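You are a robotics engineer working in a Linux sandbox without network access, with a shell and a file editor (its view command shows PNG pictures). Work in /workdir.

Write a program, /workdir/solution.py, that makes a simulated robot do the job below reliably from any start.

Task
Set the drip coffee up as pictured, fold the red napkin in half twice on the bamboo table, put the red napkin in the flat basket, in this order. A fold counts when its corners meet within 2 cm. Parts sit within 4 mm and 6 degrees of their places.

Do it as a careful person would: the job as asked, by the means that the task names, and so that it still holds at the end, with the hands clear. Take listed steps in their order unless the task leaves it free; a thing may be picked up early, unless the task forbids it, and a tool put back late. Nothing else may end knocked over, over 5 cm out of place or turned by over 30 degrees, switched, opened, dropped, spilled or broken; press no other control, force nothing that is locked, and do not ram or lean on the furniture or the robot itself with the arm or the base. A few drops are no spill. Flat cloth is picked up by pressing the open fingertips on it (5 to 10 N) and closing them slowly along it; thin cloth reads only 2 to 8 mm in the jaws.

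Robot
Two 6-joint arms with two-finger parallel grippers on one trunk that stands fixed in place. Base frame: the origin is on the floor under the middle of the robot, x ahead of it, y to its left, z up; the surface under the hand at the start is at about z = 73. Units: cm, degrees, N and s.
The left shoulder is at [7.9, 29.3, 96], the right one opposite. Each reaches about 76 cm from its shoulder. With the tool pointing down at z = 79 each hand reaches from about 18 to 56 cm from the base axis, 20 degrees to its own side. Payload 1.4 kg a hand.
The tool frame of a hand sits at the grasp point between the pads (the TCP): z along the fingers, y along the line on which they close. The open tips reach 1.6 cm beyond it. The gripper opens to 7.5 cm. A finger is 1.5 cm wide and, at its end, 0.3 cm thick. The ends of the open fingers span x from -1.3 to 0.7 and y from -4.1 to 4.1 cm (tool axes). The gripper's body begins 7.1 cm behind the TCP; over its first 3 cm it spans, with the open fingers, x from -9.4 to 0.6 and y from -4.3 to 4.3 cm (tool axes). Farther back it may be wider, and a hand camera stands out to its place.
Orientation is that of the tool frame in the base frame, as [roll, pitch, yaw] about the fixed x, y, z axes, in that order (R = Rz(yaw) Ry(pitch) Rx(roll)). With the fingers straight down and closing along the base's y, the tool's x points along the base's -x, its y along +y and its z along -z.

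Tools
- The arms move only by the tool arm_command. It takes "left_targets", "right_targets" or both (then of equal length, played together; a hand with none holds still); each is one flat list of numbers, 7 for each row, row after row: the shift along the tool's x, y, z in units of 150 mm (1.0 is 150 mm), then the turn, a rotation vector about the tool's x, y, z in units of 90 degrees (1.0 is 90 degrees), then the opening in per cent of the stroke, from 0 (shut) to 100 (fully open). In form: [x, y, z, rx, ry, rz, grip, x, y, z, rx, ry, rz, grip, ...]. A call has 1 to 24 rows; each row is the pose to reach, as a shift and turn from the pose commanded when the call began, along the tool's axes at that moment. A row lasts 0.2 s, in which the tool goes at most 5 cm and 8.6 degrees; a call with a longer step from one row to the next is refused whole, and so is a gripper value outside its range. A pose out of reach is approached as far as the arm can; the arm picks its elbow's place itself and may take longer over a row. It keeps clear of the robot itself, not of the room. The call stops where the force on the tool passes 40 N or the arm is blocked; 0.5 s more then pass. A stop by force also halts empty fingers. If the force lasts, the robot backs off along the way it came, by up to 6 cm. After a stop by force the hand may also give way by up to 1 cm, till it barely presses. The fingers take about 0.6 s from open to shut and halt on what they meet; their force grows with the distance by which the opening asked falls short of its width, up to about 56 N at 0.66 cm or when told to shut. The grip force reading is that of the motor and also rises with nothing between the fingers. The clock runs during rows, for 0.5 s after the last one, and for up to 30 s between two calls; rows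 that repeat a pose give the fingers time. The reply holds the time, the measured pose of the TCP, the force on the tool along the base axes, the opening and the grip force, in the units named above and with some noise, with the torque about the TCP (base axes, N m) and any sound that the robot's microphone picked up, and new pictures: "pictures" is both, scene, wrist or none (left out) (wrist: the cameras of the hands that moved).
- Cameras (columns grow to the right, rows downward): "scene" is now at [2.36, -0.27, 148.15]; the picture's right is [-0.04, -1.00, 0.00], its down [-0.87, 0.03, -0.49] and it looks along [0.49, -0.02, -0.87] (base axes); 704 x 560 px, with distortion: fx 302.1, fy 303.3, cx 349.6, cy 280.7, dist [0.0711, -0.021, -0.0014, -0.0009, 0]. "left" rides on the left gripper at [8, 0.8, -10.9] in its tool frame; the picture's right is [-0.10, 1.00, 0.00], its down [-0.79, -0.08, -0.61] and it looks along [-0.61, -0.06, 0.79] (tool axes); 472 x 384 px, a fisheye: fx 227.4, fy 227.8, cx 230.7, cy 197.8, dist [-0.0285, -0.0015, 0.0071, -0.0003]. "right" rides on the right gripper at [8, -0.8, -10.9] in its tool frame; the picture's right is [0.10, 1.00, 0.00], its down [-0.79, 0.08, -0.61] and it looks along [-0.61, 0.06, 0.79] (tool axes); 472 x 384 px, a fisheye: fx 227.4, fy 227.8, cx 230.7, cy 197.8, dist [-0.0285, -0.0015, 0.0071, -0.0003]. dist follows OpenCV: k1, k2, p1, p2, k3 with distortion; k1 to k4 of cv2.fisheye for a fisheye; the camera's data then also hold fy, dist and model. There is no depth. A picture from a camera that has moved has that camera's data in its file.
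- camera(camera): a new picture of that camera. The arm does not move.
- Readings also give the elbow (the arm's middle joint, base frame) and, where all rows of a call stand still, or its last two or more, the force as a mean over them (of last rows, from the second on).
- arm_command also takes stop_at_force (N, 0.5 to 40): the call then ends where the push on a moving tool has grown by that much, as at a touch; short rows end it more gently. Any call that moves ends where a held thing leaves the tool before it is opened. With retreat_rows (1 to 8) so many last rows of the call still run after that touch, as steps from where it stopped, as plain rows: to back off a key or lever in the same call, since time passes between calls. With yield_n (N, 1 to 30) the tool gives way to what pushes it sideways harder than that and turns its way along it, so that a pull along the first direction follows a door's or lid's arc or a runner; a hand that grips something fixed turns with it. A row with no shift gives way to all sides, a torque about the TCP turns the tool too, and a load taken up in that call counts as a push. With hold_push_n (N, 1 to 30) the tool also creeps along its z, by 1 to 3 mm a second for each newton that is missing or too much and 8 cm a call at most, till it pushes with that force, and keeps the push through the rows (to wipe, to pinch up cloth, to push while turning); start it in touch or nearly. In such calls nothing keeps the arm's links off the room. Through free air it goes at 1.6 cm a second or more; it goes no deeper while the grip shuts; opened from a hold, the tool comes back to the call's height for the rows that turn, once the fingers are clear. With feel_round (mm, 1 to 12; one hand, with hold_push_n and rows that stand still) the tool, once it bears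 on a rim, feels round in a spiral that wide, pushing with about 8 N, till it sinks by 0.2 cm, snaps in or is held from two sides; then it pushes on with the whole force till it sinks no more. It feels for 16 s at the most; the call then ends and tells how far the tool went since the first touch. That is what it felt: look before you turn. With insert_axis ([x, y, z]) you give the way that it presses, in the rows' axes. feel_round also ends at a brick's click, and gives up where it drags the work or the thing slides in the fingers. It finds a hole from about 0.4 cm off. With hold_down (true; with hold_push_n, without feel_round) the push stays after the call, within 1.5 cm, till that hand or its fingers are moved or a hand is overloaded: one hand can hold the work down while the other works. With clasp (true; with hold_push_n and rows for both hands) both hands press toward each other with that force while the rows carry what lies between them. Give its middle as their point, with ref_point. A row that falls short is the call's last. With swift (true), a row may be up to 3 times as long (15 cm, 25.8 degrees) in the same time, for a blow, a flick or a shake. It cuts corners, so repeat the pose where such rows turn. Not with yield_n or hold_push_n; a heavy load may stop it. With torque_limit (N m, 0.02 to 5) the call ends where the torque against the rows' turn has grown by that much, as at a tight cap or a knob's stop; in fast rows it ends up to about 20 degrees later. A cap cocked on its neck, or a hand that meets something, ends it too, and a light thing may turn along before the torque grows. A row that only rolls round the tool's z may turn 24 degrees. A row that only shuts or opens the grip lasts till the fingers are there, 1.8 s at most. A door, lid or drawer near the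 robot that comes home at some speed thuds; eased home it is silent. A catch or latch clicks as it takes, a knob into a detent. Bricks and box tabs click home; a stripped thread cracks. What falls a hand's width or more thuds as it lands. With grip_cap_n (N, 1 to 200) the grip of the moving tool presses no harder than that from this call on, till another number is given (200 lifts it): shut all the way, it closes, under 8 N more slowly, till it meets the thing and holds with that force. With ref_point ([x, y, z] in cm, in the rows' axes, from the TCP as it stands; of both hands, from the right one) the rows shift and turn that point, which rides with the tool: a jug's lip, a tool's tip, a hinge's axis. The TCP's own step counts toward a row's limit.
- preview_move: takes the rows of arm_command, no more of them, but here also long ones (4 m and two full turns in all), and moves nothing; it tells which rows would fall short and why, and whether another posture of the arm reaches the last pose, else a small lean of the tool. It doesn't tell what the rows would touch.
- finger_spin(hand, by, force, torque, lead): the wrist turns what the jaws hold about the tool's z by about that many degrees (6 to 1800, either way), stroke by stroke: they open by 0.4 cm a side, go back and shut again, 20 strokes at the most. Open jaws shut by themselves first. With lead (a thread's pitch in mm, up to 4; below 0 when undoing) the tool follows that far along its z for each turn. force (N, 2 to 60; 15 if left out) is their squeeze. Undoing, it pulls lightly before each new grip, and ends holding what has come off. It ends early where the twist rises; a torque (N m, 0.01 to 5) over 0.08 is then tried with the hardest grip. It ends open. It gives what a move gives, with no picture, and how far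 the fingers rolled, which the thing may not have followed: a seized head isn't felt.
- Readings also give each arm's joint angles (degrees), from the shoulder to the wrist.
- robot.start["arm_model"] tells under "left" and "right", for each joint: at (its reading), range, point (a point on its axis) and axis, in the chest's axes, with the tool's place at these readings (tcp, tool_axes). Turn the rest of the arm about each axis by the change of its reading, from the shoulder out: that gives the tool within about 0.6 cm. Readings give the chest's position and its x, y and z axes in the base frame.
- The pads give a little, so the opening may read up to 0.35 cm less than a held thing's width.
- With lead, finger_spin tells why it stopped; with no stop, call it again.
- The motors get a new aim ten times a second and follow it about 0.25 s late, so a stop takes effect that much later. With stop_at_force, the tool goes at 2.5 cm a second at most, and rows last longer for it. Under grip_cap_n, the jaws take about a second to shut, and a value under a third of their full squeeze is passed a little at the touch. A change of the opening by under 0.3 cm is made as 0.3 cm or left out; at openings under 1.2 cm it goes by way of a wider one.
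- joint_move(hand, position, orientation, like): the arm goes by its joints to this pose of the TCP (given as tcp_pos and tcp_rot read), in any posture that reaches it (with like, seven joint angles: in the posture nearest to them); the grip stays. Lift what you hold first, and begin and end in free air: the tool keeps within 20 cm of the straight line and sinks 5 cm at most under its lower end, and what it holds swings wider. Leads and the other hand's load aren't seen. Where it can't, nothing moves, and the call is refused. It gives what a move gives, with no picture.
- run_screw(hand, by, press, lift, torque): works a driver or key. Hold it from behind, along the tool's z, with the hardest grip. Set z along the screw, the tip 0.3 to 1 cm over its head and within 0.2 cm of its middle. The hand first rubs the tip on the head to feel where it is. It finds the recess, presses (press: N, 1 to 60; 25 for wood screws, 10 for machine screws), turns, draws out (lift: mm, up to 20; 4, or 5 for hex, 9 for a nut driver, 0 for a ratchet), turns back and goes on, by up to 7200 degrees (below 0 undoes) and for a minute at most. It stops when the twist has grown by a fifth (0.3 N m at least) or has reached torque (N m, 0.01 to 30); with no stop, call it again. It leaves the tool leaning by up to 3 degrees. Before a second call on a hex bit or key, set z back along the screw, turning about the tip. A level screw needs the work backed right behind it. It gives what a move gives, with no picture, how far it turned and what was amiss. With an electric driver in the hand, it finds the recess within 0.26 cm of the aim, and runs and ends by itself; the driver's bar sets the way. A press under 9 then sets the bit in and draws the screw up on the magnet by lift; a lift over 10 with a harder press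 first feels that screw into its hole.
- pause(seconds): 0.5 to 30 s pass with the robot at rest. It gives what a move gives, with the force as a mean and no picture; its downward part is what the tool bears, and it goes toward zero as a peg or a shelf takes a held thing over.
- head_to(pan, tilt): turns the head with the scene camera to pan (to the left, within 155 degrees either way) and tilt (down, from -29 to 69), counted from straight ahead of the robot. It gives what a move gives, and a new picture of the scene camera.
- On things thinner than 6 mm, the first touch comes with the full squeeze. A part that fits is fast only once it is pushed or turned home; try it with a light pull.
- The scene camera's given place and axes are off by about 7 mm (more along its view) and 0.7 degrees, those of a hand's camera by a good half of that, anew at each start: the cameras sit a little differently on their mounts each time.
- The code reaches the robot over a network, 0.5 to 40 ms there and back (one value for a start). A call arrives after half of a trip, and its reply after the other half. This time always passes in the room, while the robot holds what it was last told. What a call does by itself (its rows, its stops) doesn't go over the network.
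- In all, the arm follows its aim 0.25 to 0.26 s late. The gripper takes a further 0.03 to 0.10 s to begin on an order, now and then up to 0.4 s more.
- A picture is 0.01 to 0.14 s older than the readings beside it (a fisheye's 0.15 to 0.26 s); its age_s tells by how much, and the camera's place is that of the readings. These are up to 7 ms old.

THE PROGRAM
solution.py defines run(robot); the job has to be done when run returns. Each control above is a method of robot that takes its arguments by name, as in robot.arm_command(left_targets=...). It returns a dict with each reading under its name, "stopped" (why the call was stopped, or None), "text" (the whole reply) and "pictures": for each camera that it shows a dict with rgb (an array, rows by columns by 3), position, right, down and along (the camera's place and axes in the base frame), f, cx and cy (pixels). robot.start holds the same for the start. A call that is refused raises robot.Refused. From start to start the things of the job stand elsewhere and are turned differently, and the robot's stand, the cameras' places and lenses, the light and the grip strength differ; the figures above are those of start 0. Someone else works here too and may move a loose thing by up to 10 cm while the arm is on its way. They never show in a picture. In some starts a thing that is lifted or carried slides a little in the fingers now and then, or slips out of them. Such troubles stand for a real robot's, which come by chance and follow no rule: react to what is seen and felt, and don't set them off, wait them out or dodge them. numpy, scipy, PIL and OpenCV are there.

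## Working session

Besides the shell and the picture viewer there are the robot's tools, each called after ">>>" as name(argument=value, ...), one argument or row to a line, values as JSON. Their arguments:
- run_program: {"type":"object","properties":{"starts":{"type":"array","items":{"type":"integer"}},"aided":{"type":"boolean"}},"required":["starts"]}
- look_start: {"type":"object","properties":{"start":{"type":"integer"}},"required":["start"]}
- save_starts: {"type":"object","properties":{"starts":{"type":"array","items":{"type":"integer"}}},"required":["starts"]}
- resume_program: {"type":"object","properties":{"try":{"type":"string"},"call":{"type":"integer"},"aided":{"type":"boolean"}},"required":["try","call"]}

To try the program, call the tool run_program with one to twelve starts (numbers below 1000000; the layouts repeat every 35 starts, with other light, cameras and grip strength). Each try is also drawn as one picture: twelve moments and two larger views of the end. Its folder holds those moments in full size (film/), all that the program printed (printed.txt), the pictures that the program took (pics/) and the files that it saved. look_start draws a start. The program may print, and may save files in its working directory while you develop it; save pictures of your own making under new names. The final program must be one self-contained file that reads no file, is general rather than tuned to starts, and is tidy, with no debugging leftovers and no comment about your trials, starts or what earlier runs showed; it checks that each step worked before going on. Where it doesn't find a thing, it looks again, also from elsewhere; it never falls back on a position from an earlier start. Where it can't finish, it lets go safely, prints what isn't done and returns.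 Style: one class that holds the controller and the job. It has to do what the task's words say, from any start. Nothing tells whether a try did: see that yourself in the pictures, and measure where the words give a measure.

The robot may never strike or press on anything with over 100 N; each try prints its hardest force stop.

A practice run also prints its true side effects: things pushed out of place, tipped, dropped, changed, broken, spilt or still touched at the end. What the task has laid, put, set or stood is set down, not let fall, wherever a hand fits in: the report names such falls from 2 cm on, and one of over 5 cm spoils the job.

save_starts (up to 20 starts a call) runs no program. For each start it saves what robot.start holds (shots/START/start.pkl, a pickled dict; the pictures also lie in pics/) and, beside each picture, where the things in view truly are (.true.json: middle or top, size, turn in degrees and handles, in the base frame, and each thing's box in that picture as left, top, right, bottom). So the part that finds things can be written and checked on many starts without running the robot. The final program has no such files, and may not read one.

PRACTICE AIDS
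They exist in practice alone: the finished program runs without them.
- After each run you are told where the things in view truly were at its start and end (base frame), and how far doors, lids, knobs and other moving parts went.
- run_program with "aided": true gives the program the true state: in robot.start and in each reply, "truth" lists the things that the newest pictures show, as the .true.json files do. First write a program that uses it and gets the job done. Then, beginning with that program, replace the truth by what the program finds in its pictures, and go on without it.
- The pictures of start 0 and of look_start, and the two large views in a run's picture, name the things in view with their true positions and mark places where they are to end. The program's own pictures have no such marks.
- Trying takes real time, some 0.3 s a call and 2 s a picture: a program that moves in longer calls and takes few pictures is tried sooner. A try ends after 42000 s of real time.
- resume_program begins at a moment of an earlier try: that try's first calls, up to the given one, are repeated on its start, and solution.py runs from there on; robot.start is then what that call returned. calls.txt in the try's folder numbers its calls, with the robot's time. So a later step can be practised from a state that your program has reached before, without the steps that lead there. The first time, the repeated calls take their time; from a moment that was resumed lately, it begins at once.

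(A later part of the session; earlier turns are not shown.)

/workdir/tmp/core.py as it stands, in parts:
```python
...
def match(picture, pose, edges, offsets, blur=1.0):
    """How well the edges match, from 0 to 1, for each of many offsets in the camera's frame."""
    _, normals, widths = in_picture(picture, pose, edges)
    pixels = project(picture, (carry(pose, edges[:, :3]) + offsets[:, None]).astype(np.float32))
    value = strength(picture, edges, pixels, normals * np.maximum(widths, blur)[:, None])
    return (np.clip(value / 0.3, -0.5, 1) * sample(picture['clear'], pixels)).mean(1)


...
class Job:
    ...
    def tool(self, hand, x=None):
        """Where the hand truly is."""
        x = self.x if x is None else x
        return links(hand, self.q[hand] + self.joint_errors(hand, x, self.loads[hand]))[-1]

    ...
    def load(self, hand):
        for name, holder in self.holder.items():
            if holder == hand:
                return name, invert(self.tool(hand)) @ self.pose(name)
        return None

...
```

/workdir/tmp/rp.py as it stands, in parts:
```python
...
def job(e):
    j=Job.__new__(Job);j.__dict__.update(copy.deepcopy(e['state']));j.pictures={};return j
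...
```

```bash
cd /workdir/tmp && python3 f41.py 047 048 049 2>&1 | cut -c1-200
```

```text
047 1016  -14.7 11.1 16.7 | -10.2 6.6 17.3 |  -6.0 2.8 15.9 |  -3.1 1.9 14.7 |  -3.2 1.3 14.8 |  -1.9 1.5 14.9 |  -2.2 7.0 14.7 |  -3.2 5.2 14.6 | c1 -0.3 c2 -0.1
047 1020  -16.2 11.2 18.5 | -10.0 6.7 17.4 |  -6.0 2.8 17.4 |  -3.4 1.9 16.3 |  -3.3 1.3 16.0 |  -2.1 1.6 16.0 |  -2.6 6.8 15.7 |  -3.4 4.7 15.5 | c1 -0.3 c2 -1.5
047 1021  -14.8 11.0 17.1 | -10.4 6.7 17.9 |  -6.1 2.7 16.6 |  -4.1 1.8 15.8 |  -3.9 1.7 15.6 |  -3.1 0.8 15.9 |  -3.8 6.3 15.9 |  -4.8 5.7 16.0 | c1  0.3 c2 -2.4
047 1024  -15.4 11.1 16.9 | -10.3 6.5 17.5 |  -6.2 2.8 15.7 |  -3.0 1.8 15.2 |  -2.9 1.4 15.2 |  -1.9 1.3 15.4 |  -2.0 6.6 15.0 |  -4.2 4.7 16.2 | c1  0.6 c2 -0.7
047 1031  -15.2 11.2 16.9 |  -9.7 6.7 17.5 |  -5.7 2.9 16.4 |  -2.7 2.0 15.1 |  -2.7 1.3 15.2 |  -1.8 1.5 15.3 |  -2.8 6.8 15.6 |  -3.9 5.3 15.6 | c1  1.2 c2  0.3
047 1032  -14.2 11.2 16.1 | -10.1 6.8 16.7 |  -6.0 2.9 16.3 |  -3.1 1.9 15.5 |  -3.2 1.3 15.7 |  -2.3 1.6 15.7 |  -2.3 6.8 15.2 |  -3.6 5.3 15.2 | c1  0.4 c2 -0.6
047 1038  -13.0 11.2 13.0 | -10.6 6.7 16.6 |  -6.0 2.6 15.8 |  -3.3 1.8 15.0 |  -3.0 1.4 14.4 |  -1.8 1.2 14.8 |  -2.1 6.9 14.6 |  -3.7 5.4 14.9 | c1 -0.8 c2 -3.0
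047 1040  -14.3 11.0 15.6 | -10.2 6.7 17.1 |  -6.0 2.8 16.8 |  -3.7 1.9 15.7 |  -3.6 1.4 15.9 |  -2.5 1.2 15.8 |  -2.4 6.7 15.3 |  -3.5 5.4 15.3 | c1 -0.3 c2 -1.5
048 1051  -15.3 11.0 17.5 | -10.3 6.6 17.4 |  -5.8 2.8 16.4 |  -2.9 1.7 15.6 |  -2.7 1.3 15.6 |  -1.5 1.6 15.8 |  -1.8 6.9 15.4 |  -3.6 5.4 15.3 | c1 -0.1 c2 -0.0
048 1053  -15.1 11.0 16.9 | -10.4 6.6 17.6 |  -6.4 2.7 16.7 |  -5.2 1.7 16.1 |  -4.9 1.4 16.1 |      None      |  -3.9 6.5 15.8 |  -5.1 5.3 15.4 | c1 -1.4 c2 -1.8
048 1060  -15.1 11.0 16.3 | -10.2 6.5 16.5 |  -6.7 2.7 15.6 |  -4.4 1.7 15.0 |  -4.1 1.3 14.7 |  -2.7 1.5 14.7 |  -3.0 7.0 14.6 |  -4.8 5.2 15.1 | c1  0.1 c2  0.0
048 1061  -13.4 11.1 16.5 | -10.2 6.6 17.5 |  -6.2 2.7 16.5 |  -3.7 1.8 15.5 |  -3.6 1.3 15.2 |  -2.1 1.4 15.4 |  -2.5 6.9 15.1 |  -3.9 5.4 15.0 | c1 -2.4 c2 -4.3
048 1063  -13.7 11.2 16.7 | -10.1 6.7 17.6 |  -5.9 2.7 17.2 |  -3.7 1.7 16.7 |  -3.6 1.2 16.5 |  -2.5 1.5 16.5 |  -2.4 6.9 15.8 |  -3.9 6.0 15.8 | c1 -0.3 c2 -1.3
048 1070  -14.8 11.1 16.9 |  -9.9 6.7 16.2 |  -5.9 2.8 15.5 |  -3.1 1.5 15.7 |  -5.3 1.3 17.7 |  -1.9 1.5 15.6 |  -4.5 7.0 17.0 |  -4.2 5.6 15.0 | c1  2.3 c2  0.2
048 1076  -13.7 11.0 17.1 |  -9.8 6.6 16.0 |  -5.6 2.8 15.7 |  -2.9 1.8 14.7 |  -2.6 1.3 14.5 |  -1.5 1.5 14.5 |  -3.1 6.9 15.8 |  -4.5 5.3 15.9 | c1  1.5 c2  0.7
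048 1078  -14.0 11.0 15.2 | -10.4 6.5 17.4 |  -6.3 2.7 16.5 |  -4.0 1.7 15.6 |  -3.9 1.1 15.7 |  -2.1 1.5 15.3 |  -2.5 6.9 15.2 |  -3.9 5.3 15.2 | c1 -0.3 c2 -0.9
048 1083  -15.1 11.0 16.6 | -10.0 6.6 17.7 |  -6.0 2.8 16.4 |  -4.3 1.8 15.6 |  -4.4 1.3 15.8 |  -2.9 1.5 15.7 |  -3.0 7.0 15.3 |  -4.4 5.4 15.2 | c1 -0.6 c2 -1.0
048 t846  -16.0 11.1 18.4 |  -9.3 6.7 17.5 |  -5.3 2.9 17.1 |  -4.9 2.1 18.2 |  -5.4 1.4 18.1 |      None      |  -3.6 6.3 17.0 |  -4.9 5.9 16.9 | c1 -2.1 c2 -3.0
048 t864  -14.6 11.1 16.8 |  -9.6 6.7 17.7 |  -5.6 2.8 16.7 |  -2.6 1.9 15.5 |  -2.5 1.4 15.6 |  -1.8 1.3 15.6 |  -1.9 6.6 15.2 |  -3.3 5.1 15.3 | c1  1.2 c2 -0.0
049 1085  -10.0 7.1 17.4 |  -5.6 6.1 15.1 |  -4.3 3.5 15.4 |  -2.8 1.7 15.3 |  -2.9 1.1 15.2 |  -1.5 1.4 15.2 |  -1.6 7.0 15.0 |  -2.9 5.4 15.0 | c1 -2.3 c2 -13.9
049 1087   -9.9 7.2 16.6 |  -5.6 6.1 14.8 |  -4.1 3.6 14.8 |  -2.9 1.8 14.9 |  -2.7 1.4 15.0 |  -1.7 1.3 15.2 |  -2.9 6.7 15.6 |  -3.7 5.7 15.5 | c1  0.7 c2  0.8
049 1090  -10.1 7.1 17.1 |  -5.8 6.2 15.4 |  -4.4 3.5 15.3 |  -3.1 1.8 15.3 |  -2.9 1.4 15.4 |      None      |  -1.8 6.6 15.0 |  -3.5 4.7 15.5 | c1  0.4 c2 -0.1
049 1092  -10.0 7.4 17.1 |  -5.5 6.3 15.2 |  -4.2 3.8 15.1 |  -2.8 1.9 14.5 |  -2.7 1.3 14.7 |  -1.8 1.3 14.9 |  -2.2 6.5 14.8 |  -4.6 4.9 15.9 | c1  1.7 c2  1.4
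049 1094  -10.0 7.3 16.5 |  -5.7 6.4 15.1 |  -4.2 3.8 14.9 |  -2.9 1.8 15.2 |  -2.1 1.2 14.8 |  -1.9 1.5 15.1 |  -1.8 6.7 14.6 |  -2.7 4.1 14.5 | c1  0.6 c2 -1.1
049 1097  -10.2 7.1 17.0 |  -5.7 6.1 15.7 |  -4.2 3.5 15.3 |  -3.0 1.8 14.8 |  -3.1 1.3 15.2 |  -1.5 1.6 15.1 |  -2.5 6.9 15.7 |  -4.3 5.3 15.9 | c1  0.5 c2  0.2
049 1101   -9.7 7.2 16.8 |  -5.5 6.2 15.3 |  -4.1 3.6 15.4 |  -2.6 1.7 15.5 |  -2.5 1.3 15.6 |  -1.5 1.5 15.6 |  -2.3 6.8 15.7 |  -3.6 4.8 15.6 | c1  0.3 c2 -0.6
049 1105   -9.8 7.3 16.9 |  -5.6 6.3 15.1 |  -4.1 3.7 15.2 |  -2.9 2.0 15.6 |  -3.0 1.2 15.5 |  -1.5 1.4 15.4 |  -1.8 6.8 15.0 |  -3.1 5.3 15.2 | c1 -0.3 c2  0.1
049 1113  -10.2 7.2 18.9 |  -5.0 6.1 15.5 |  -3.9 3.5 15.9 |  -2.9 1.8 16.7 |  -2.9 1.3 17.1 |  -1.4 1.5 17.0 |  -1.6 7.0 16.0 |  -3.0 5.4 15.9 | c1 -1.5 c2 -12.7
049 1116   -9.8 7.3 16.7 |  -5.6 6.3 14.8 |  -4.2 3.7 15.0 |  -2.9 2.0 15.1 |  -2.8 1.4 15.2 |  -1.5 1.2 15.3 |  -2.9 6.8 16.2 |  -4.8 4.5 16.7 | c1  2.1 c2 -0.9
049 1118   -9.7 7.3 15.9 |  -5.5 6.4 14.2 |  -4.0 3.7 14.2 |  -2.7 1.8 14.0 |  -2.9 1.2 14.0 |  -1.7 1.6 14.0 |  -3.9 7.0 15.9 |  -5.1 5.1 16.0 | c1  2.1 c2  1.8
```

```bash
cd /workdir/tmp && cat > f52.py <<'EOF'
# f52.py RUN..: strip's near corners vs table edge at the start of fold 2
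from seq import *
for run in sys.argv[1:]:
  for d in sorted(glob.glob('/workdir/runs/'+run+'_*')):
    L=load(d.split('/')[-1]);E=[e for e in L if 'second_fold' in e['where']]
    if not E: continue
    s=E[0]['state'];C=np.array(s['truth']['red napkin']['own_corners']);k=int(d.split('start')[-1])
    p=[e for e in E if e['where'].endswith('pressed')]
    j=job(p[0]);
    print(run,k,k%35,'edge %.1f'%s['edge'],'seen',s['corners'][:2,0],'true',C[[1,2],0],'room seen %.1f true %.1f'%(s['corners'][:2,0].min()-s['edge'],C[[1,2],0].min()-s['edge']),'far',C[3,:2],'tilt',j.tilts['left'],E[0]['where'][-30:])
EOF
python3 f52.py 047 048 049
```

```text
047 1016 1 edge 31.2 seen [34.8 36. ] true [33.5 33.5] room seen 3.6 true 2.3 far [63.6 17.1] tilt [0. 8. 0.] >take_open_corner>pinch>travel
047 1020 5 edge 36.0 seen [38.8 41.6] true [38.4 37.5] room seen 2.8 true 1.5 far [67.  17.6] tilt [0. 8. 0.] >take_open_corner>pinch>travel
047 1021 6 edge 25.6 seen [28.4 30.2] true [26.9 26.7] room seen 2.8 true 1.1 far [56.5 15.8] tilt [0. 8. 0.] >take_open_corner>pinch>travel
047 1022 7 edge 20.2 seen [24.2 26.2] true [23.9 23.9] room seen 4.0 true 3.7 far [53.7 12.8] tilt [0. 8. 0.] ond_fold>draw_back>slide>touch
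047 1024 9 edge 36.0 seen [39.  41.8] true [38.1 38.3] room seen 3.0 true 2.1 far [68.1 15.7] tilt [0. 8. 0.] >take_open_corner>pinch>travel
047 1031 16 edge 36.4 seen [40.8 43.4] true [39.3 39.3] room seen 4.4 true 2.9 far [69.1 15. ] tilt [0. 8. 0.] >take_open_corner>pinch>travel
047 1032 17 edge 33.2 seen [35.6 37.8] true [36.3 36.2] room seen 2.4 true 3.0 far [66.1 17. ] tilt [0. 8. 0.] >take_open_corner>pinch>travel
047 1038 23 edge 30.2 seen [31.6 33.6] true [31.4 31.7] room seen 1.4 true 1.2 far [61.7 15.5] tilt [0. 8. 0.] ond_fold>draw_back>slide>touch
047 1039 24 edge 35.8 seen [38.  40.8] true [37.  36.4] room seen 2.2 true 0.6 far [65.9 13.5] tilt [0. 8. 0.] >take_open_corner>pinch>travel
047 1040 25 edge 33.2 seen [36.  38.6] true [37.4 36.6] room seen 2.8 true 3.4 far [66.4 21.7] tilt [0. 8. 0.] >take_open_corner>pinch>travel
047 1042 27 edge 34.8 seen [37.8 40.2] true [37.8 37.7] room seen 3.0 true 2.9 far [67.5 14.3] tilt [0. 8. 0.] >take_open_corner>pinch>travel
048 1051 1 edge 30.6 seen [34.2 36.8] true [35.8 34.5] room seen 3.6 true 3.9 far [64.5 17.3] tilt [0. 8. 0.] >take_open_corner>pinch>travel
048 1053 3 edge 29.8 seen [31.8 35. ] true [33.1 32.3] room seen 2.0 true 2.5 far [61.8 18.9] tilt [0. 8. 0.] >take_open_corner>pinch>travel
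048 1058 8 edge 20.4 seen [25.8 28.2] true [26. 25.] room seen 5.4 true 4.6 far [54.7 21.5] tilt [0. 8. 0.] >take_open_corner>pinch>travel
048 1060 10 edge 29.6 seen [33.6 36. ] true [34.6 34.1] room seen 4.0 true 4.5 far [63.8 26. ] tilt [0. 8. 0.] >take_open_corner>pinch>travel
048 1061 11 edge 27.2 seen [33.  34.6] true [34.  31.3] room seen 5.8 true 4.1 far [59.5 20.9] tilt [0. 8. 0.] >take_open_corner>pinch>travel
048 1063 13 edge 28.8 seen [31.  33.4] true [31.5 30.5] room seen 2.2 true 1.7 far [60.1 29.2] tilt [0. 8. 0.] >take_open_corner>pinch>travel
048 1070 20 edge 25.6 seen [30.4 31.8] true [30.2 30.8] room seen 4.8 true 4.6 far [60.2 22.8] tilt [0. 8. 0.] >take_open_corner>pinch>travel
048 1076 26 edge 25.0 seen [31.4 32.8] true [31.6 30.2] room seen 6.4 true 5.2 far [59.7 14. ] tilt [0. 8. 0.] >take_open_corner>pinch>travel
048 1078 28 edge 30.2 seen [32.6 34.8] true [32.3 31.6] room seen 2.4 true 1.4 far [61.5 29.5] tilt [0. 8. 0.] >take_open_corner>pinch>travel
048 1083 33 edge 25.6 seen [30.2 32. ] true [31.5 30.7] room seen 4.6 true 5.1 far [60.7 14.3] tilt [0. 8. 0.] >take_open_corner>pinch>travel
048 846 6 edge 25.0 seen [27.4 30. ] true [27.9 26.6] room seen 2.4 true 1.6 far [56.3 15.2] tilt [0. 8. 0.] >take_open_corner>pinch>travel
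048 864 24 edge 34.0 seen [36.8 39. ] true [35.8 36. ] room seen 2.8 true 1.8 far [65.7 13.5] tilt [0. 8. 0.] >take_open_corner>pinch>travel
049 1085 0 edge 25.0 seen [29. 31.] true [30.2 29.2] room seen 4.0 true 4.2 far [59.  26.4] tilt [0. 8. 0.] >take_open_corner>pinch>travel
049 1087 2 edge 29.6 seen [31.4 34. ] true [30.7 30.2] room seen 1.8 true 0.6 far [59.5 26.2] tilt [0. 8. 0.] >take_open_corner>pinch>travel
049 1090 5 edge 35.6 seen [38.8 42. ] true [39.2 38.8] room seen 3.2 true 3.2 far [68.4 17.7] tilt [0. 8. 0.] >take_open_corner>pinch>travel
049 1092 7 edge 19.0 seen [23.8 26.4] true [25.2 24.3] room seen 4.8 true 5.3 far [53.9 13.5] tilt [0. 8. 0.] ond_fold>draw_back>slide>touch
049 1094 9 edge 34.6 seen [36.8 40. ] true [37.1 37.2] room seen 2.2 true 2.5 far [66.6 15.2] tilt [0. 8. 0.] >take_open_corner>pinch>travel
049 1097 12 edge 29.8 seen [33.  35.6] true [33.4 32.4] room seen 3.2 true 2.6 far [62.1 19.2] tilt [0. 8. 0.] >take_open_corner>pinch>travel
049 1101 16 edge 34.2 seen [38.6 40.8] true [39. 38.] room seen 4.4 true 3.8 far [67.9 14.5] tilt [0. 8. 0.] >take_open_corner>pinch>travel
049 1105 20 edge 25.2 seen [29.8 31.8] true [31.7 30.1] room seen 4.6 true 4.9 far [60.  23.2] tilt [0. 8. 0.] >take_open_corner>pinch>travel
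049 1108 23 edge 31.0 seen [35.2 37.6] true [35.9 34.5] room seen 4.2 true 3.5 far [64.2 18.1] tilt [0. 8. 0.] >take_open_corner>pinch>travel
049 1113 28 edge 30.6 seen [35.  36.8] true [35.8 33.7] room seen 4.4 true 3.1 far [63.5 26. ] tilt [0. 8. 0.] >take_open_corner>pinch>travel
049 1116 31 edge 35.4 seen [39.4 41.4] true [39.  38.3] room seen 4.0 true 2.9 far [67.9 15.1] tilt [0. 8. 0.] >take_open_corner>pinch>travel
049 1118 33 edge 24.8 seen [29.4 31.2] true [30.5 29.7] room seen 4.6 true 4.9 far [59.5 13.4] tilt [0. 8. 0.] >take_open_corner>pinch>travel
```

```bash
cd /workdir/tmp && cat > f53.py <<'EOF'
# f53.py RUN..: napkin's near corners vs table edge at the start of fold 1
from seq import *
for run in sys.argv[1:]:
  for d in sorted(glob.glob('/workdir/runs/'+run+'_*')):
    L=load(d.split('/')[-1]);E=[e for e in L if 'first_fold' in e['where']]
    if not E: continue
    s=E[0]['state'];C=np.array(s['truth']['red napkin']['own_corners']);k=int(d.split('start')[-1])
    p=[e for e in E if e['where'].endswith('pressed')]
    if not p: continue
    C2=np.array(p[0]['state']['truth']['red napkin']['own_corners']);te=round((s['edge']+.3)/5)*5-.3
    j=job(p[0]);roll=lambda T:np.degrees(T[2,1])*np.sign(T[0,1])
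    print(run,k,k%35,'edge %.1f'%s['edge'],'room seen',s['corners'][:2,0]-s['edge'],'true',C[:2,0]-te,'at pinch',C2[:2,0]-te,'roll %.1f %.1f'%(roll(j.tool('left')),roll(j.tool('right'))),'draw' in E[0]['where'])
EOF
python3 f53.py 047 048 049
```

```text
047 1016 1 edge 31.2 room seen [5.15 8.19] true [5.1 8.3] at pinch [5.3 8.4] roll 1.4 1.2 False
047 1020 5 edge 36.0 room seen [8.81 7.51] true [8.8 7.8] at pinch [9.3 8. ] roll 1.3 1.2 False
047 1021 6 edge 25.6 room seen [4.58 4.91] true [4.6 5.1] at pinch [4.6 5.1] roll 1.2 0.9 False
047 1022 7 edge 20.2 room seen [2.77 0.72] true [3.1 1.3] at pinch [8.9 7. ] roll 1.0 1.3 True
047 1024 9 edge 36.0 room seen [3.97 1.71] true [4.3 1.6] at pinch [4.6 2. ] roll 1.5 1.6 False
047 1031 16 edge 36.4 room seen [5.81 3.93] true [6.2 4.2] at pinch [6.4 4.4] roll 1.9 1.1 False
047 1032 17 edge 33.2 room seen [4.79 4.46] true [4.9 4.6] at pinch [4.9 5.2] roll 0.8 1.0 False
047 1036 21 edge 30.2 room seen [1.42 2.48] true [1.6 2.7] at pinch [2.8 4. ] roll 1.5 -2.2 True
047 1038 23 edge 30.2 room seen [2.07 2.58] true [2.3 3. ] at pinch [2.4 4. ] roll 1.5 0.8 False
047 1039 24 edge 35.8 room seen [7.58 3.85] true [7.9 4. ] at pinch [7.9 4.4] roll 1.0 1.0 False
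047 1040 25 edge 33.2 room seen [7.4  6.84] true [7.4 6.9] at pinch [7.6 7.4] roll 1.0 0.6 False
047 1042 27 edge 34.8 room seen [4.74 4.42] true [4.9 4.6] at pinch [5.1 4.9] roll 0.9 1.3 False
048 1051 1 edge 30.6 room seen [3.09 7.15] true [5.1 8.3] at pinch [5.1 8.7] roll 1.0 1.5 False
048 1053 3 edge 29.8 room seen [2.71 4.24] true [4.1 5.4] at pinch [4.3 6.4] roll 0.5 1.2 False
048 1058 8 edge 20.4 room seen [5.92 8.17] true [6.4 8.3] at pinch [6.4 8.4] roll 1.6 0.8 False
048 1060 10 edge 29.6 room seen [1.95 1.73] true [3.  2.7] at pinch [3.1 2.9] roll 1.4 0.9 False
048 1061 11 edge 27.2 room seen [1.78 0.62] true [3.  1.8] at pinch [4.5 4.6] roll 1.2 1.1 True
048 1063 13 edge 28.8 room seen [5.76 5.26] true [4.9 4.6] at pinch [4.9 5. ] roll 0.7 1.0 False
048 1070 20 edge 25.6 room seen [ 3.07 -0.62] true [4.1 1. ] at pinch [7.7 4.2] roll 1.5 0.5 True
048 1076 26 edge 25.0 room seen [1.38 1.18] true [1.  0.5] at pinch [2.1 2.3] roll 1.5 0.6 True
048 1078 28 edge 30.2 room seen [8.58 8.02] true [8.7 8.2] at pinch [9.  8.6] roll 0.7 0.9 False
048 1083 33 edge 25.6 room seen [6.76 6.2 ] true [8.7 7.9] at pinch [8.7 8.2] roll 1.1 1.2 False
048 846 6 edge 25.0 room seen [4.49 5.23] true [4.6 5.1] at pinch [4.6 5.1] roll 0.7 0.9 False
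048 864 24 edge 34.0 room seen [8.68 5.34] true [7.9 4. ] at pinch [8.4 5. ] roll 0.6 0.8 False
049 1085 0 edge 25.0 room seen [4.78 5.88] true [5.6 7.1] at pinch [5.7 7.3] roll 1.1 1.2 False
049 1087 2 edge 29.6 room seen [2.82 0.82] true [1.7 0.4] at pinch [3.3 3.2] roll 0.4 0.8 True
049 1090 5 edge 35.6 room seen [7.35 6.49] true [8.8 7.8] at pinch [9.  8.4] roll 1.0 1.1 False
049 1092 7 edge 19.0 room seen [2.8  0.96] true [3.1 1.3] at pinch [10.   8.4] roll 1.0 0.9 True
049 1094 9 edge 34.6 room seen [3.58 0.54] true [4.3 1.6] at pinch [6.5 4.5] roll 1.3 1.1 True
049 1097 12 edge 29.8 room seen [3.8  3.24] true [3.6 3.1] at pinch [3.7 3.5] roll 1.2 0.9 False
049 1101 16 edge 34.2 room seen [6.59 5.09] true [6.2 4.2] at pinch [6.5 4.4] roll 1.3 1.0 False
049 1105 20 edge 25.2 room seen [ 3.17 -0.2 ] true [4.1 1. ] at pinch [7.2 4.3] roll 1.6 1.1 True
049 1108 23 edge 31.0 room seen [1.23 1.83] true [2.3 3. ] at pinch [3.4 4.8] roll 1.6 0.7 True
049 1113 28 edge 30.6 room seen [8.75 8.22] true [8.8 8.2] at pinch [9.  9.2] roll 1.0 0.9 False
049 1116 31 edge 35.4 room seen [7.55 4.26] true [8.1 5.2] at pinch [8.6 5.5] roll 1.3 0.8 False
049 1118 33 edge 24.8 room seen [8.04 7.12] true [8.7 7.9] at pinch [8.9 8.3] roll 1.4 1.0 False
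```

```bash
cd /workdir/tmp && python3 f40.py 046 047 048 049 | cut -c1-200
```

```text
046 1001 40 s  1.0, 0.1 lean  6 sw   0 lev -1.0 F  9.4 roll  2.0>10.7 mv  2.0, 0.0, 0.1 gap 0.22 dz  0.1 z2 1.2 out 0.0 0.0 c1  0.1, 0.5 c2  -0.9,-0.0
046 1003 40 s  1.2, 0.4 lean  6 sw   0 lev -0.9 F  9.9 roll  2.3>11.0 mv  2.0, 0.2, 0.2 gap 0.18 dz  2.0 z2 -0.3 out 0.0 0.0 c1 -0.0, 1.5 c2  -0.4, 0.4
046 1004 40 s  1.3, 1.1 lean  6 sw   0 lev -1.0 F  9.1 roll  2.0>10.3 mv  1.8,-0.1, 0.1 gap 0.18 dz  2.4 z2 -0.2 out 0.0 0.0 c1  1.2, 1.1 c2 -11.3,-7.6
046 t981 40 s  0.9, 0.3 lean  6 sw   0 lev  1.0 F  9.6 roll  1.8>10.7 mv  2.4, 0.1, 0.0 gap 0.20 dz  0.1 z2 1.0 out 0.0 0.0 c1  3.7, 0.6 c2   3.6,-0.1
046 t982 49 s  0.3, 1.7 lean  6 sw   0 lev -2.0 F  7.8 roll  1.0> 7.7 mv  1.3,-0.2, 0.1 gap 0.23 dz  2.3 z2 -1.7 out 0.0 0.0 c1  2.4,-1.8 c2   1.9,-4.3
046 t985 40 s  0.6, 0.2 lean  6 sw   0 lev -0.4 F 10.2 roll  1.2> 7.8 mv  1.8, 0.0, 0.0 gap 0.84 dz  0.9 z2 0.7 out 0.0 0.0 c1  1.2, 0.9 c2  -1.6,-0.2
046 t986 43 s  1.3, 0.7 lean  6 sw   0 lev  1.0 F  7.7 roll  2.2> 9.8 mv  1.8, 0.2,-0.0 gap 0.21 dz  0.3 z2 1.1 out 0.0 0.0 c1  0.3, 0.8 c2  -0.8, 0.6
046 t987 46 s  0.8,-0.2 lean  4 sw   5 lev -0.3 F 10.0 roll  1.3> 8.8 mv  1.7, 0.2, 0.0 gap 0.24 dz  0.6 z2 1.2 out 0.0 0.0 c1  1.9, 0.1 c2   1.5, 0.8
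046 t989 46 s  0.4,-0.2 lean  6 sw   0 lev -0.9 F  9.5 roll  0.8> 9.4 mv  2.2,-0.1,-0.0 gap 0.22 dz  0.9 z2 1.9 out 0.0 0.0 c1  0.3, 1.0 c2  -0.8, 1.6
046 t992 40 s  1.5, 0.6 lean  6 sw   0 lev  0.8 F  9.0 roll 11.3>17.3 mv  0.9, 0.5, 0.5 gap 0.22 dz  0.8 z2 0.9 out 0.0 0.0 c1 -1.3, 3.0 c2  -3.1, 2.2
046 t996 40 s  1.5, 0.5 lean  6 sw   0 lev  0.1 F  8.2 roll  1.7>10.2 mv  2.2,-0.1, 0.1 gap 0.18 dz  0.0 z2 -0.2 out 0.0 0.0 c1  0.3, 1.0 c2  -9.7,-3.3
046 t997 40 s  0.4,-0.5 lean  6 sw   0 lev -0.1 F  9.2 roll  1.4> 9.6 mv  2.0,-0.2, 0.0 gap 0.22 dz  2.2 z2 0.0 out 0.0 0.0 c1  2.9,-0.9 c2   2.4,-1.1
047 1016 40 s -0.1,-0.9 lean  8 sw   0 lev  0.9 F  8.8 roll  1.7> 6.7 mv  1.9,-0.0, 0.1 gap 0.76 dz  1.2 z2 -0.8 out 0.0 2.4 
047 1016 55 s -0.2,-0.5 lean  8 sw   0 lev  0.7 F  9.1 roll  1.9> 8.1 mv  2.3, 0.0, 0.0 gap 0.23 dz  0.4 z2 1.0 out 0.0 0.0 c1 -0.3,-1.1 c2  -0.1, 0.4
047 1020 40 s  0.8,-0.3 lean  8 sw   0 lev -0.2 F  7.5 roll  1.5> 7.7 mv  2.4,-0.5, 0.0 gap 0.15 dz  0.0 z2 1.1 out 0.0 0.0 c1  0.0,-0.7 c2  -1.1,-0.8
047 1021 40 s  0.2,-0.3 lean  8 sw   0 lev -0.7 F 10.4 roll  1.6> 7.1 mv  2.0,-0.0, 0.0 gap 0.24 dz  1.8 z2 0.8 out 0.0 0.0 c1  0.3,-0.5 c2  -2.4, 0.4
047 1022 49 s -0.1,-0.5 lean  8 sw   0 lev  0.0 F  8.7 roll  0.9> 6.4 mv  1.9, 0.1, 0.0 gap 0.25 dz  2.6 z2 -0.0 out 0.0 0.0 
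047 1024 40 s -0.4,-0.7 lean  8 sw   0 lev -2.0 F 10.5 roll  1.5> 5.8 mv  1.4,-0.1, 0.0 gap 0.80 dz -0.1 z2 1.0 out 0.0 0.0 
047 1024 58 s -0.2,-0.5 lean  8 sw   0 lev  1.2 F  8.3 roll  1.5> 7.9 mv  2.3,-0.5,-0.0 gap 0.23 dz  0.4 z2 1.0 out 0.0 0.0 c1  0.6, 0.5 c2  -0.7, 1.1
047 1031 40 s  0.2, 0.1 lean  8 sw   0 lev  0.4 F  7.9 roll  2.5> 8.3 mv  2.4,-0.4, 0.1 gap 0.28 dz -0.1 z2 0.3 out 0.0 0.0 c1  1.2,-0.8 c2   0.3,-0.4
047 1032 40 s -0.1,-0.8 lean  8 sw   0 lev -1.6 F  8.5 roll  0.9> 5.6 mv  1.9,-0.1,-0.0 gap 0.24 dz  0.2 z2 0.7 out 0.0 0.0 c1  0.4,-1.4 c2  -0.6,-0.3
047 1038 43 s -0.4,-0.5 lean  8 sw   0 lev -1.1 F  7.6 roll  2.7> 7.6 mv  1.8, 0.1,-0.0 gap 0.70 dz -0.1 z2 0.9 out 0.0 0.0 
047 1038 61 s -0.5,-0.6 lean  8 sw   0 lev  0.4 F  7.2 roll  2.6> 8.9 mv  2.3,-0.3, 0.1 gap 0.29 dz -0.7 z2 1.1 out 0.0 0.0 c1 -0.8, 2.5 c2  -3.0, 2.4
047 1039 40 s  0.7,-0.2 lean  8 sw   0 lev  1.0 F  9.2 roll  2.1> 7.5 mv  1.9,-0.3, 0.0 gap 0.80 dz  1.0 z2 1.0 out 0.0 0.0 
047 1039 58 s  0.3,-0.2 lean  8 sw   0 lev  0.8 F  8.8 roll  2.0> 8.0 mv  2.4,-0.3, 0.0 gap 0.73 dz  1.0 z2 0.2 out 0.0 0.0 
047 1039 76 s  0.0, 0.0 lean  8 sw   0 lev  1.4 F  8.8 roll  1.7> 7.3 mv  2.2,-0.3, 0.0 gap 0.28 dz  1.4 z2 -0.1 out 0.0 0.0 
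047 1040 40 s  0.7,-0.6 lean  8 sw   0 lev -0.2 F  9.5 roll  1.2> 6.7 mv  2.3,-0.2, 0.0 gap 0.21 dz  1.3 z2 -0.2 out 0.0 0.1 c1  0.1,-0.6 c2  -1.1, 0.5
047 1042 40 s  0.1,-0.2 lean  8 sw   0 lev -1.4 F  9.4 roll  1.8> 7.6 mv  2.3,-0.4,-0.0 gap 0.21 dz  0.7 z2 0.3 out 0.0 0.0 
048 1051 117 s  1.2,-0.8 lean  8 sw   0 lev -0.8 F  8.2 roll  1.3> 7.1 mv  2.3,-0.1,-0.0 gap 0.18 dz  0.8 z2 0.6 out 0.0 0.0 c1  0.6,-1.0 c2   0.7, 0.3
048 1053 117 s  0.7,-1.1 lean  8 sw   0 lev  0.4 F  8.8 roll  0.2> 5.5 mv  2.1,-0.2,-0.0 gap 0.22 dz -0.1 z2 0.5 out 0.0 0.0 c1 -1.1, 0.3 c2  -1.5, 1.1
048 1058 236 s  0.8,-0.5 lean  8 sw   0 lev -1.1 F  7.9 roll  2.5> 7.7 mv  2.0, 0.2, 0.0 gap 0.23 dz  0.0 z2 0.1 out 0.0 0.0 
048 1060 121 s  0.4,-0.6 lean  8 sw   0 lev -0.3 F 11.1 roll  1.7> 7.9 mv  2.4, 0.1, 0.1 gap 0.25 dz  0.0 z2 -0.0 out 0.0 0.0 c1  0.2, 0.2 c2   0.1, 0.4
048 1061 125 s  2.8, 0.6 lean  8 sw   0 lev -1.1 F 10.7 roll  2.2> 8.1 mv  2.2, 0.2, 0.0 gap 0.18 dz  0.9 z2 0.2 out 0.0 0.8 c1 -0.2, 1.2 c2  -2.1, 1.3
048 1063 130 s  0.9,-0.2 lean  8 sw   0 lev  1.5 F  9.2 roll 12.0>16.9 mv  1.9, 0.2, 0.7 gap 0.21 dz -0.1 z2 1.4 out 0.0 0.0 c1  0.3, 0.1 c2  -0.7, 1.0
048 1070 170 s -0.9,-3.1 lean  8 sw   0 lev  1.3 F 10.2 roll  1.8> 7.8 mv  2.2,-0.1, 0.1 gap 0.20 dz  0.0 z2 0.9 out 0.0 0.0 c1  2.3,-1.8 c2   0.2, 1.2
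048 1076 121 s  1.4,-0.5 lean  8 sw   0 lev  0.8 F  8.4 roll  2.4> 8.1 mv  2.1,-0.1, 0.0 gap 0.26 dz  1.3 z2 -0.1 out 0.0 0.0 
048 1076 132 s  0.7, 0.0 lean  8 sw   0 lev -0.1 F  9.0 roll  2.8> 8.8 mv  2.4,-0.2, 0.0 gap 0.24 dz  2.6 z2 0.1 out 0.0 0.0 c1  2.3,-0.9 c2   1.5,-0.5
048 1078 195 s  0.7,-0.7 lean  8 sw   0 lev -0.6 F 10.2 roll  0.4> 4.0 mv  1.3, 0.1, 0.0 gap 1.05 dz  1.6 z2 -0.7 out 0.0 3.9 
048 1078 214 s  0.1,-0.3 lean  8 sw   0 lev  1.0 F  8.9 roll  1.7> 5.8 mv  1.6, 0.4, 0.1 gap 0.28 dz -0.2 z2 0.5 out 0.0 0.0 c1 -0.1, 0.4 c2  -0.7, 1.1
048 1083 152 s  0.8,-0.6 lean  8 sw   0 lev  1.3 F  7.7 roll  1.7> 6.1 mv  1.7,-0.1, 0.0 gap 0.84 dz -0.4 z2 0.5 out 0.0 0.0 
048 1083 168 s  0.3,-0.2 lean  8 sw   0 lev  0.3 F  7.0 roll  2.2> 7.7 mv  2.1,-0.2, 0.0 gap 0.85 dz  0.3 z2 0.7 out 0.0 0.0 
048 1083 184 s  0.1,-0.2 lean  8 sw   0 lev  0.2 F 10.2 roll  2.1> 7.7 mv  2.2,-0.0, 0.0 gap 0.34 dz -0.3 z2 0.5 out 0.0 0.0 c1 -0.4, 0.3 c2  -0.8, 0.9
048 t846 130 s  1.3, 0.4 lean  8 sw   0 lev -1.1 F  8.7 roll  1.6> 7.2 mv  2.2,-0.5,-0.0 gap 0.22 dz  0.2 z2 1.2 out 0.0 0.0 c1 -1.1, 0.6 c2  -2.0, 0.3
048 t864 137 s -0.3,-1.1 lean  8 sw   0 lev  1.8 F  8.1 roll  2.9> 8.8 mv  2.1,-0.3, 0.1 gap 0.19 dz  0.0 z2 1.3 out 0.0 0.0 c1  1.2,-0.7 c2  -0.0, 0.4
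049 1085 149 s  1.0,-0.1 lean  8 sw   0 lev -0.9 F  9.4 roll  2.0> 7.9 mv  2.5, 0.0, 0.1 gap 0.17 dz  0.4 z2 -0.3 out 0.0 2.7 c1 -2.0, 0.2 c2 -13.6,-6.7
049 1087 133 s  0.6, 0.4 lean  8 sw   0 lev  1.3 F  8.7 roll 12.3>10.3 mv -1.4, 0.6, 0.5 gap 0.84 dz  1.2 z2 0.8 out 0.0 0.7 
049 1087 152 s  0.7, 0.4 lean  8 sw   0 lev  3.0 F  7.8 roll 12.1>10.5 mv -1.3, 0.5, 0.5 gap 0.84 dz  0.9 z2 1.3 out 0.0 0.0 
049 1087 171 s  0.6, 0.5 lean  8 sw   0 lev  1.6 F  9.2 roll 11.3>16.1 mv  1.7, 0.5, 0.7 gap 0.23 dz  0.4 z2 2.0 out 0.0 0.0 c1  0.9, 1.7 c2   1.0, 0.6
049 1090 143 s  0.2,-1.3 lean  8 sw   0 lev -0.3 F  7.9 roll  0.8> 6.3 mv  2.3,-0.1,-0.0 gap 0.29 dz -0.2 z2 0.5 out 0.0 0.0 c1  0.4,-0.2 c2  -0.1, 0.9
049 1092 171 s  0.8,-0.2 lean  8 sw   0 lev -0.3 F  8.8 roll  1.5> 6.8 mv  2.2,-0.3, 0.0 gap 0.17 dz  0.1 z2 1.0 out 0.0 0.0 c1  2.5,-1.6 c2   2.2,-1.4
049 1094 125 s -0.4,-1.0 lean  8 sw   0 lev -0.6 F  8.7 roll -0.5> 5.1 mv  2.2,-0.5,-0.1 gap 0.20 dz  1.1 z2 0.2 out 0.0 0.0 c1  0.6,-0.1 c2  -1.1, 2.0
049 1097 114 s  0.9,-0.4 lean  8 sw   0 lev  0.5 F  9.3 roll  1.2> 6.6 mv  2.1,-0.0,-0.0 gap 0.22 dz  0.0 z2 0.1 out 0.0 0.1 c1  1.4,-0.5 c2   1.2, 0.6
049 1101 157 s  1.2, 0.6 lean  8 sw   0 lev -0.4 F  8.8 roll  1.8> 7.6 mv  2.4,-0.4,-0.0 gap 0.19 dz  0.2 z2 1.1 out 0.0 0.0 c1  0.8,-0.0 c2  -0.1,-0.7
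049 1105 130 s  1.6,-0.2 lean  8 sw   0 lev -0.9 F  9.8 roll  2.7> 8.4 mv  2.3, 0.1, 0.0 gap 0.21 dz  0.1 z2 1.1 out 0.0 0.0 c1  0.3, 0.4 c2   0.7, 0.0
049 1108 188 s  1.6, 0.7 lean  8 sw   0 lev  0.8 F  8.9 roll  1.3> 7.6 mv  2.5,-0.5, 0.1 gap 0.15 dz  0.3 z2 0.9 out 0.0 0.0 
049 1113 147 s  2.0, 0.2 lean  8 sw   0 lev -0.8 F  9.8 roll  2.2> 8.9 mv  2.5, 0.5, 0.1 gap 0.16 dz  1.4 z2 -0.5 out 0.0 1.9 c1 -0.5,-0.0 c2 -11.7,-7.3
049 1116 130 s  1.0, 1.1 lean  8 sw   0 lev  0.8 F  9.4 roll  1.4> 6.5 mv  1.9,-0.5,-0.0 gap 0.21 dz  2.0 z2 0.2 out 0.0 0.0 c1  2.1, 1.3 c2  -0.9, 2.2
049 1118 164 s  0.8, 0.2 lean  8 sw   0 lev -0.6 F  7.9 roll  2.3> 8.5 mv  2.4,-0.3, 0.1 gap 0.19 dz -0.3 z2 1.2 out 0.0 0.0 c1  2.7,-0.5 c2   2.3,-1.2
```

```bash
cd /workdir/tmp && cat > f54.py <<'EOF'
import glob,re,sys,numpy as np
for run in sys.argv[1:]:
  for d in sorted(glob.glob('/workdir/runs/'+run+'_*')):
    G=[]
    for l in open(d+'/out.txt'):
        m=re.match(r'#\d+ t\d+ w\d+ (\S+) l \d+ .* gap ([-\d.]+) ([-\d.]+)',l)
        if m and 'second_fold' in m[1]: G.append((m[1].split('>')[-1],float(m[2]),float(m[3])))
    out=[];on=False
    for w,g,f in G:
        if g<.6 and w not in('touch','slide','travel'): out.append('%s%.2f/%.0f'%(w[0],g,f))
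        elif out and out[-1]!='|': out.append('|')
    print(d[-4:],' '.join(out)[:150])
EOF
python3 f54.py 046 047 048 049
```

```text
1001 p0.29/26 r0.22/24 s0.22/24 l0.22/24 l0.22/24 l0.22/24 l0.22/24 l0.22/24 l0.22/23 |
1003 p0.18/47 r0.18/47 s0.16/46 l0.16/46 l0.16/46 l0.16/46 l0.16/47 l0.16/46 l0.16/46 |
1004 p0.18/37 r0.18/37 s0.18/37 l0.18/37 l0.18/37 l0.18/37 l0.18/37 l0.18/37 l0.18/37 |
t981 p0.20/58 r0.20/57 s0.18/58 l0.16/58 l0.16/58 l0.16/58 l0.16/58 l0.16/58 l0.16/58 n0.16/58 |
t982 n0.00/42 | r0.00/42 | p0.23/57 r0.23/57 s0.23/57 l0.23/57 l0.23/57 l0.23/57 l0.23/57 l0.23/56 l0.23/57 n0.23/57 |
t985 
t986 n0.00/41 | r0.00/41 | p0.21/53 r0.21/53 s0.21/53 l0.19/53 l0.21/53 l0.21/53 l0.21/53 l0.21/53 l0.21/53 n0.21/53 |
t987 p0.24/26 r0.24/26 s0.24/26 l0.24/26 l0.24/26 l0.24/27 l0.24/27 l0.24/27 l0.24/26 |
t989 p0.22/58 r0.22/58 s0.22/58 l0.22/58 l0.22/58 l0.22/58 l0.22/58 l0.22/58 l0.22/58 |
t992 p0.22/20 r0.22/19 s0.22/19 l0.22/19 l0.22/20 l0.22/20 l0.22/20 l0.22/19 l0.22/20 |
t996 p0.18/48 r0.18/48 s0.18/48 l0.18/48 l0.18/47 l0.18/48 l0.18/48 l0.18/48 l0.18/48 n0.18/48 |
t997 p0.22/60 r0.22/60 s0.22/60 l0.22/60 l0.22/60 l0.22/60 l0.22/60 l0.22/60 l0.22/60 n0.22/60 |
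1016 p0.23/58 r0.23/57 t0.23/58 s0.23/58 l0.23/58 l0.23/58 l0.23/58 l0.23/58 l0.23/58 l0.23/58 |
1020 p0.15/54 r0.15/54 t0.15/54 s0.15/54 l0.15/54 l0.15/54 l0.15/54 l0.15/54 l0.15/54 l0.15/54 |
1021 p0.24/37 r0.24/38 t0.24/36 s0.24/37 l0.24/36 l0.24/37 l0.24/37 l0.24/37 l0.24/36 l0.24/37 n0.24/37 n0.24/36 |
1022 r0.00/44 | p0.25/40 r0.25/39 t0.25/40 s0.25/40
1024 r0.00/44 | p0.23/36 r0.23/37 t0.23/37 s0.23/36 l0.23/37 l0.23/37 l0.23/37 l0.23/37 l0.23/37 l0.23/37 n0.23/37 |
1031 p0.29/24 r0.28/23 t0.28/22 s0.28/23 l0.28/23 l0.28/22 l0.28/22 l0.28/23 l0.28/23 l0.28/22 |
1032 r0.24/23 t0.24/23 s0.22/22 l0.22/22 l0.22/21 l0.22/22 l0.22/22 l0.22/22 l0.22/22 |
1036 
1038 n0.00/40 | r0.00/41 | n0.00/43 n0.00/43 | r0.00/43 | p0.29/18 r0.29/18 t0.29/18 s0.29/18 l0.27/17 l0.27/18 l0.27/17 l0.27/17 l0.27/17 l0.27/17 n0.27/1
1039 r0.00/40 | r0.00/39 | r0.28/51 t0.28/50 s0.28/51 l0.28/51 l0.28/51 l0.28/51 l0.28/51 l0.28/51 l0.28/51 n0.28/51 |
1040 p0.21/52 r0.21/52 t0.21/52 s0.18/51 l0.18/51 l0.18/51 l0.18/51 l0.18/52 l0.18/51 l0.18/51 n0.18/51 |
1042 p0.21/50 r0.21/50 t0.21/50 s0.21/50
1051 p0.20/40 r0.18/40 s0.18/40 l0.17/40 l0.17/40 l0.17/39 l0.17/39 l0.17/39 l0.17/40 |
1053 p0.42/9 r0.22/58 s0.22/58 l0.22/58 l0.22/59 l0.22/58 l0.22/58 l0.22/58 l0.22/58 n0.22/58 |
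1058 p0.23/46 r0.23/45 s0.23/45 l0.21/44 l0.21/45
1060 p0.25/34 r0.25/33 s0.25/33 l0.25/33 l0.25/33 l0.25/32 l0.25/33 l0.25/33 l0.25/33 |
1061 p0.20/42 r0.18/42 s0.18/41 l0.16/41 l0.16/41 l0.16/41 l0.16/40 l0.16/41 l0.16/41 n0.16/41 |
1063 p0.21/33 r0.21/33 s0.21/33 l0.21/33 l0.21/33 l0.21/33 l0.21/33 l0.21/34 l0.21/34 |
1070 p0.20/40 r0.20/39 s0.20/39 l0.20/39 l0.20/38 l0.20/39 l0.20/38 l0.20/39 l0.20/39 |
1076 p0.26/21 r0.26/20 s0.26/20 | p0.26/25 r0.24/25 s0.24/24 l0.26/24 l0.24/24 l0.24/24 l0.24/24 l0.24/25 l0.24/24 |
1078 n0.00/21 | r0.00/22 | r0.28/32 s0.28/32 l0.28/32 l0.28/32 l0.28/32 l0.28/32 l0.28/32 l0.28/31 |
1083 p0.35/22 r0.34/21 s0.34/21 l0.34/20 l0.32/20 l0.32/20 l0.32/20 l0.32/20 l0.34/20 |
t846 p0.22/28 r0.22/27 s0.22/28 l0.22/28 l0.22/28 l0.22/27 l0.22/27 l0.22/28 l0.22/28 n0.22/28 n0.22/28 |
t864 p0.19/52 r0.19/51 s0.19/51 l0.19/51 l0.19/52 l0.19/51 l0.19/51 l0.19/51 l0.19/51 n0.19/51 |
1085 p0.20/34 r0.17/34 s0.17/34 l0.17/33 l0.17/32 l0.17/33 l0.17/33 l0.17/33 l0.17/32 l0.17/33 n0.17/33 |
1087 n0.00/0 | r0.00/0 | r0.00/30 | p0.23/35 r0.23/35 s0.23/34 l0.23/35 l0.23/34 l0.23/35 l0.23/35 l0.23/34 l0.23/34 l0.23/35 n0.23/35 |
1090 p0.32/11 r0.29/9 s0.29/10 l0.29/9 l0.29/9 l0.29/9 l0.29/9 l0.29/9 l0.29/9 l0.29/9 n0.32/10 |
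1092 n0.00/46 | r0.00/46 | p0.36/8 r0.17/61 s0.17/60 l0.17/60 l0.17/60 l0.17/60 l0.17/60 l0.17/60 l0.17/60 l0.17/60 n0.17/60 |
1094 p0.20/58 r0.20/58 s0.20/58 l0.20/58 l0.20/58 l0.20/58 l0.20/58 l0.20/58 l0.20/58 l0.20/58 n0.20/58 |
1097 p0.22/58 r0.22/58 s0.19/57 l0.19/58 l0.19/58 l0.19/58 l0.19/57 l0.19/58 l0.19/58 l0.19/58 |
1101 p0.43/12 r0.19/51 s0.19/51 l0.19/51 l0.19/50 l0.19/51 l0.19/52 l0.19/51 l0.19/51 l0.19/51 |
1105 p0.21/59 r0.21/60 s0.21/58 l0.21/59 l0.21/59 l0.21/59 l0.21/59 l0.21/59 l0.21/59 l0.21/59 n0.21/59 |
1108 p0.15/56 r0.15/57 s0.15/56 l0.15/56 l0.15/56 l0.15/56 l0.15/56 l0.15/56 l0.15/55 l0.15/56 |
1113 p0.16/30 r0.16/31 s0.16/31 l0.16/31 l0.16/31 l0.16/31 l0.16/31 l0.16/30 l0.16/31 l0.16/31 |
1116 p0.23/17 r0.21/18 s0.21/18 l0.21/17 l0.21/17 l0.21/17 l0.21/18 l0.21/18 l0.21/17 l0.21/17 n0.21/17 |
1118 p0.19/54 r0.19/54 s0.19/54 l0.19/54 l0.19/54 l0.19/54 l0.19/54 l0.19/54 l0.19/54 l0.19/54 |
```

```bash
cd /workdir/tmp && cat > f55.py <<'EOF'
import pickle,numpy as np
np.set_printoptions(precision=2,suppress=True,linewidth=170)
D=pickle.load(open('f41.pkl','rb'));X=[]
for run,row,c1,c2 in D:
    if c2<-8: continue
    row=np.array(row);F=30.3-row[:,2]-np.hypot(row[:,2]+row[:,0],row[:,1])
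    k=(1,2) if run!='049' else (0,1)
    y=(c1+c2)/2-row[4,0]
    X.append([int(run),F[k[0]],F[k[1]],F[3],row[4,0],c1,c2,y]);print(np.array(X[-1]))
X=np.array(X)
for sel in (X[:,0]<49,X[:,0]==49):
    Y=X[sel];print('n',len(Y),'sd y',Y[:,7].std(),'mean',Y.mean(0))
    for name,f in (('F1',Y[:,1]),('F2',Y[:,2]),('F3',Y[:,3]),('avg',Y[:,1:3].mean(1))):
        p=np.polyfit(f,Y[:,7],1);print(name,'sd',f.std().round(2),'slope',p[0].round(2),'res',(Y[:,7]-np.polyval(p,f)).std().round(2))
EOF
python3 f55.py
```

```text
[47.    3.27  4.04  3.71 -3.22 -0.26 -0.1   3.04]
[47.    2.92  1.25  0.97 -3.34 -0.33 -1.47  2.45]
[47.    2.26  2.93  2.68 -3.94  0.33 -2.37  2.92]
[47.    3.04  4.73  2.77 -2.95  0.56 -0.72  2.87]
[47.    2.57  2.71  2.54 -2.71  1.16  0.33  3.45]
[47.    4.08  3.3   2.23 -3.24  0.4  -0.55  3.17]
[47.    4.76  4.33  3.48 -3.   -0.75 -3.    1.13]
[47.    3.57  2.38  2.36 -3.63 -0.28 -1.52  2.73]
[48.    3.27  2.94  1.87 -2.74 -0.06 -0.01  2.71]
[48.    2.84  2.89  3.21 -4.94 -1.36 -1.83  3.35]
[48.    4.68  5.33  4.53 -4.14  0.09  0.01  4.19]
[48.    2.95  3.14  2.9  -3.59 -2.36 -4.26  0.29]
[48.    2.66  1.41  0.54 -3.6  -0.28 -1.34  2.79]
[48.    4.9   4.67  1.87 -5.33  2.25  0.18  6.54]
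[48.    5.15  4.12  3.68 -2.57  1.51  0.7   3.67]
[48.    3.41  3.32  3.01 -3.93 -0.32 -0.89  3.32]
[48.    2.56  3.08  3.29 -4.38 -0.62 -1.05  3.55]
[48.    2.15  1.07 -1.32 -5.45 -2.14 -3.03  2.86]
[48.    2.11  2.17  1.76 -2.48  1.17 -0.02  3.05]
[49.    3.85  4.44  3.22 -2.71  0.68  0.75  3.42]
[49.    3.26  3.49  2.58 -2.94  0.35 -0.15  3.04]
[49.    3.01  3.59  3.86 -2.67  1.69  1.43  4.23]
[49.    4.07  3.79  2.72 -2.11  0.6  -1.12  1.85]
[49.    3.55  2.83  3.56 -3.15  0.46  0.23  3.49]
[49.    3.34  3.33  1.83 -2.52  0.29 -0.64  2.35]
[49.    3.21  3.76  1.94 -2.98 -0.35  0.06  2.83]
[49.    3.55  4.46  2.85 -2.78  2.12 -0.89  3.39]
[49.    4.84  5.25  4.72 -2.86  2.14  1.76  4.81]
n 19 sd y 1.182252624140482 mean [47.58  3.32  3.15  2.43 -3.64 -0.07 -1.1   3.06]
F1 sd 0.93 slope 0.39 res 1.12
F2 sd 1.16 slope 0.31 res 1.13
F3 sd 1.29 slope 0.03 res 1.18
avg sd 0.97 slope 0.41 res 1.11
n 9 sd y 0.849252960626554 mean [49.    3.63  3.88  3.03 -2.75  0.89  0.16  3.27]
F1 sd 0.53 slope 0.47 res 0.81
F2 sd 0.68 slope 0.61 res 0.74
F3 sd 0.87 slope 0.83 res 0.45
avg sd 0.56 slope 0.66 res 0.76
```

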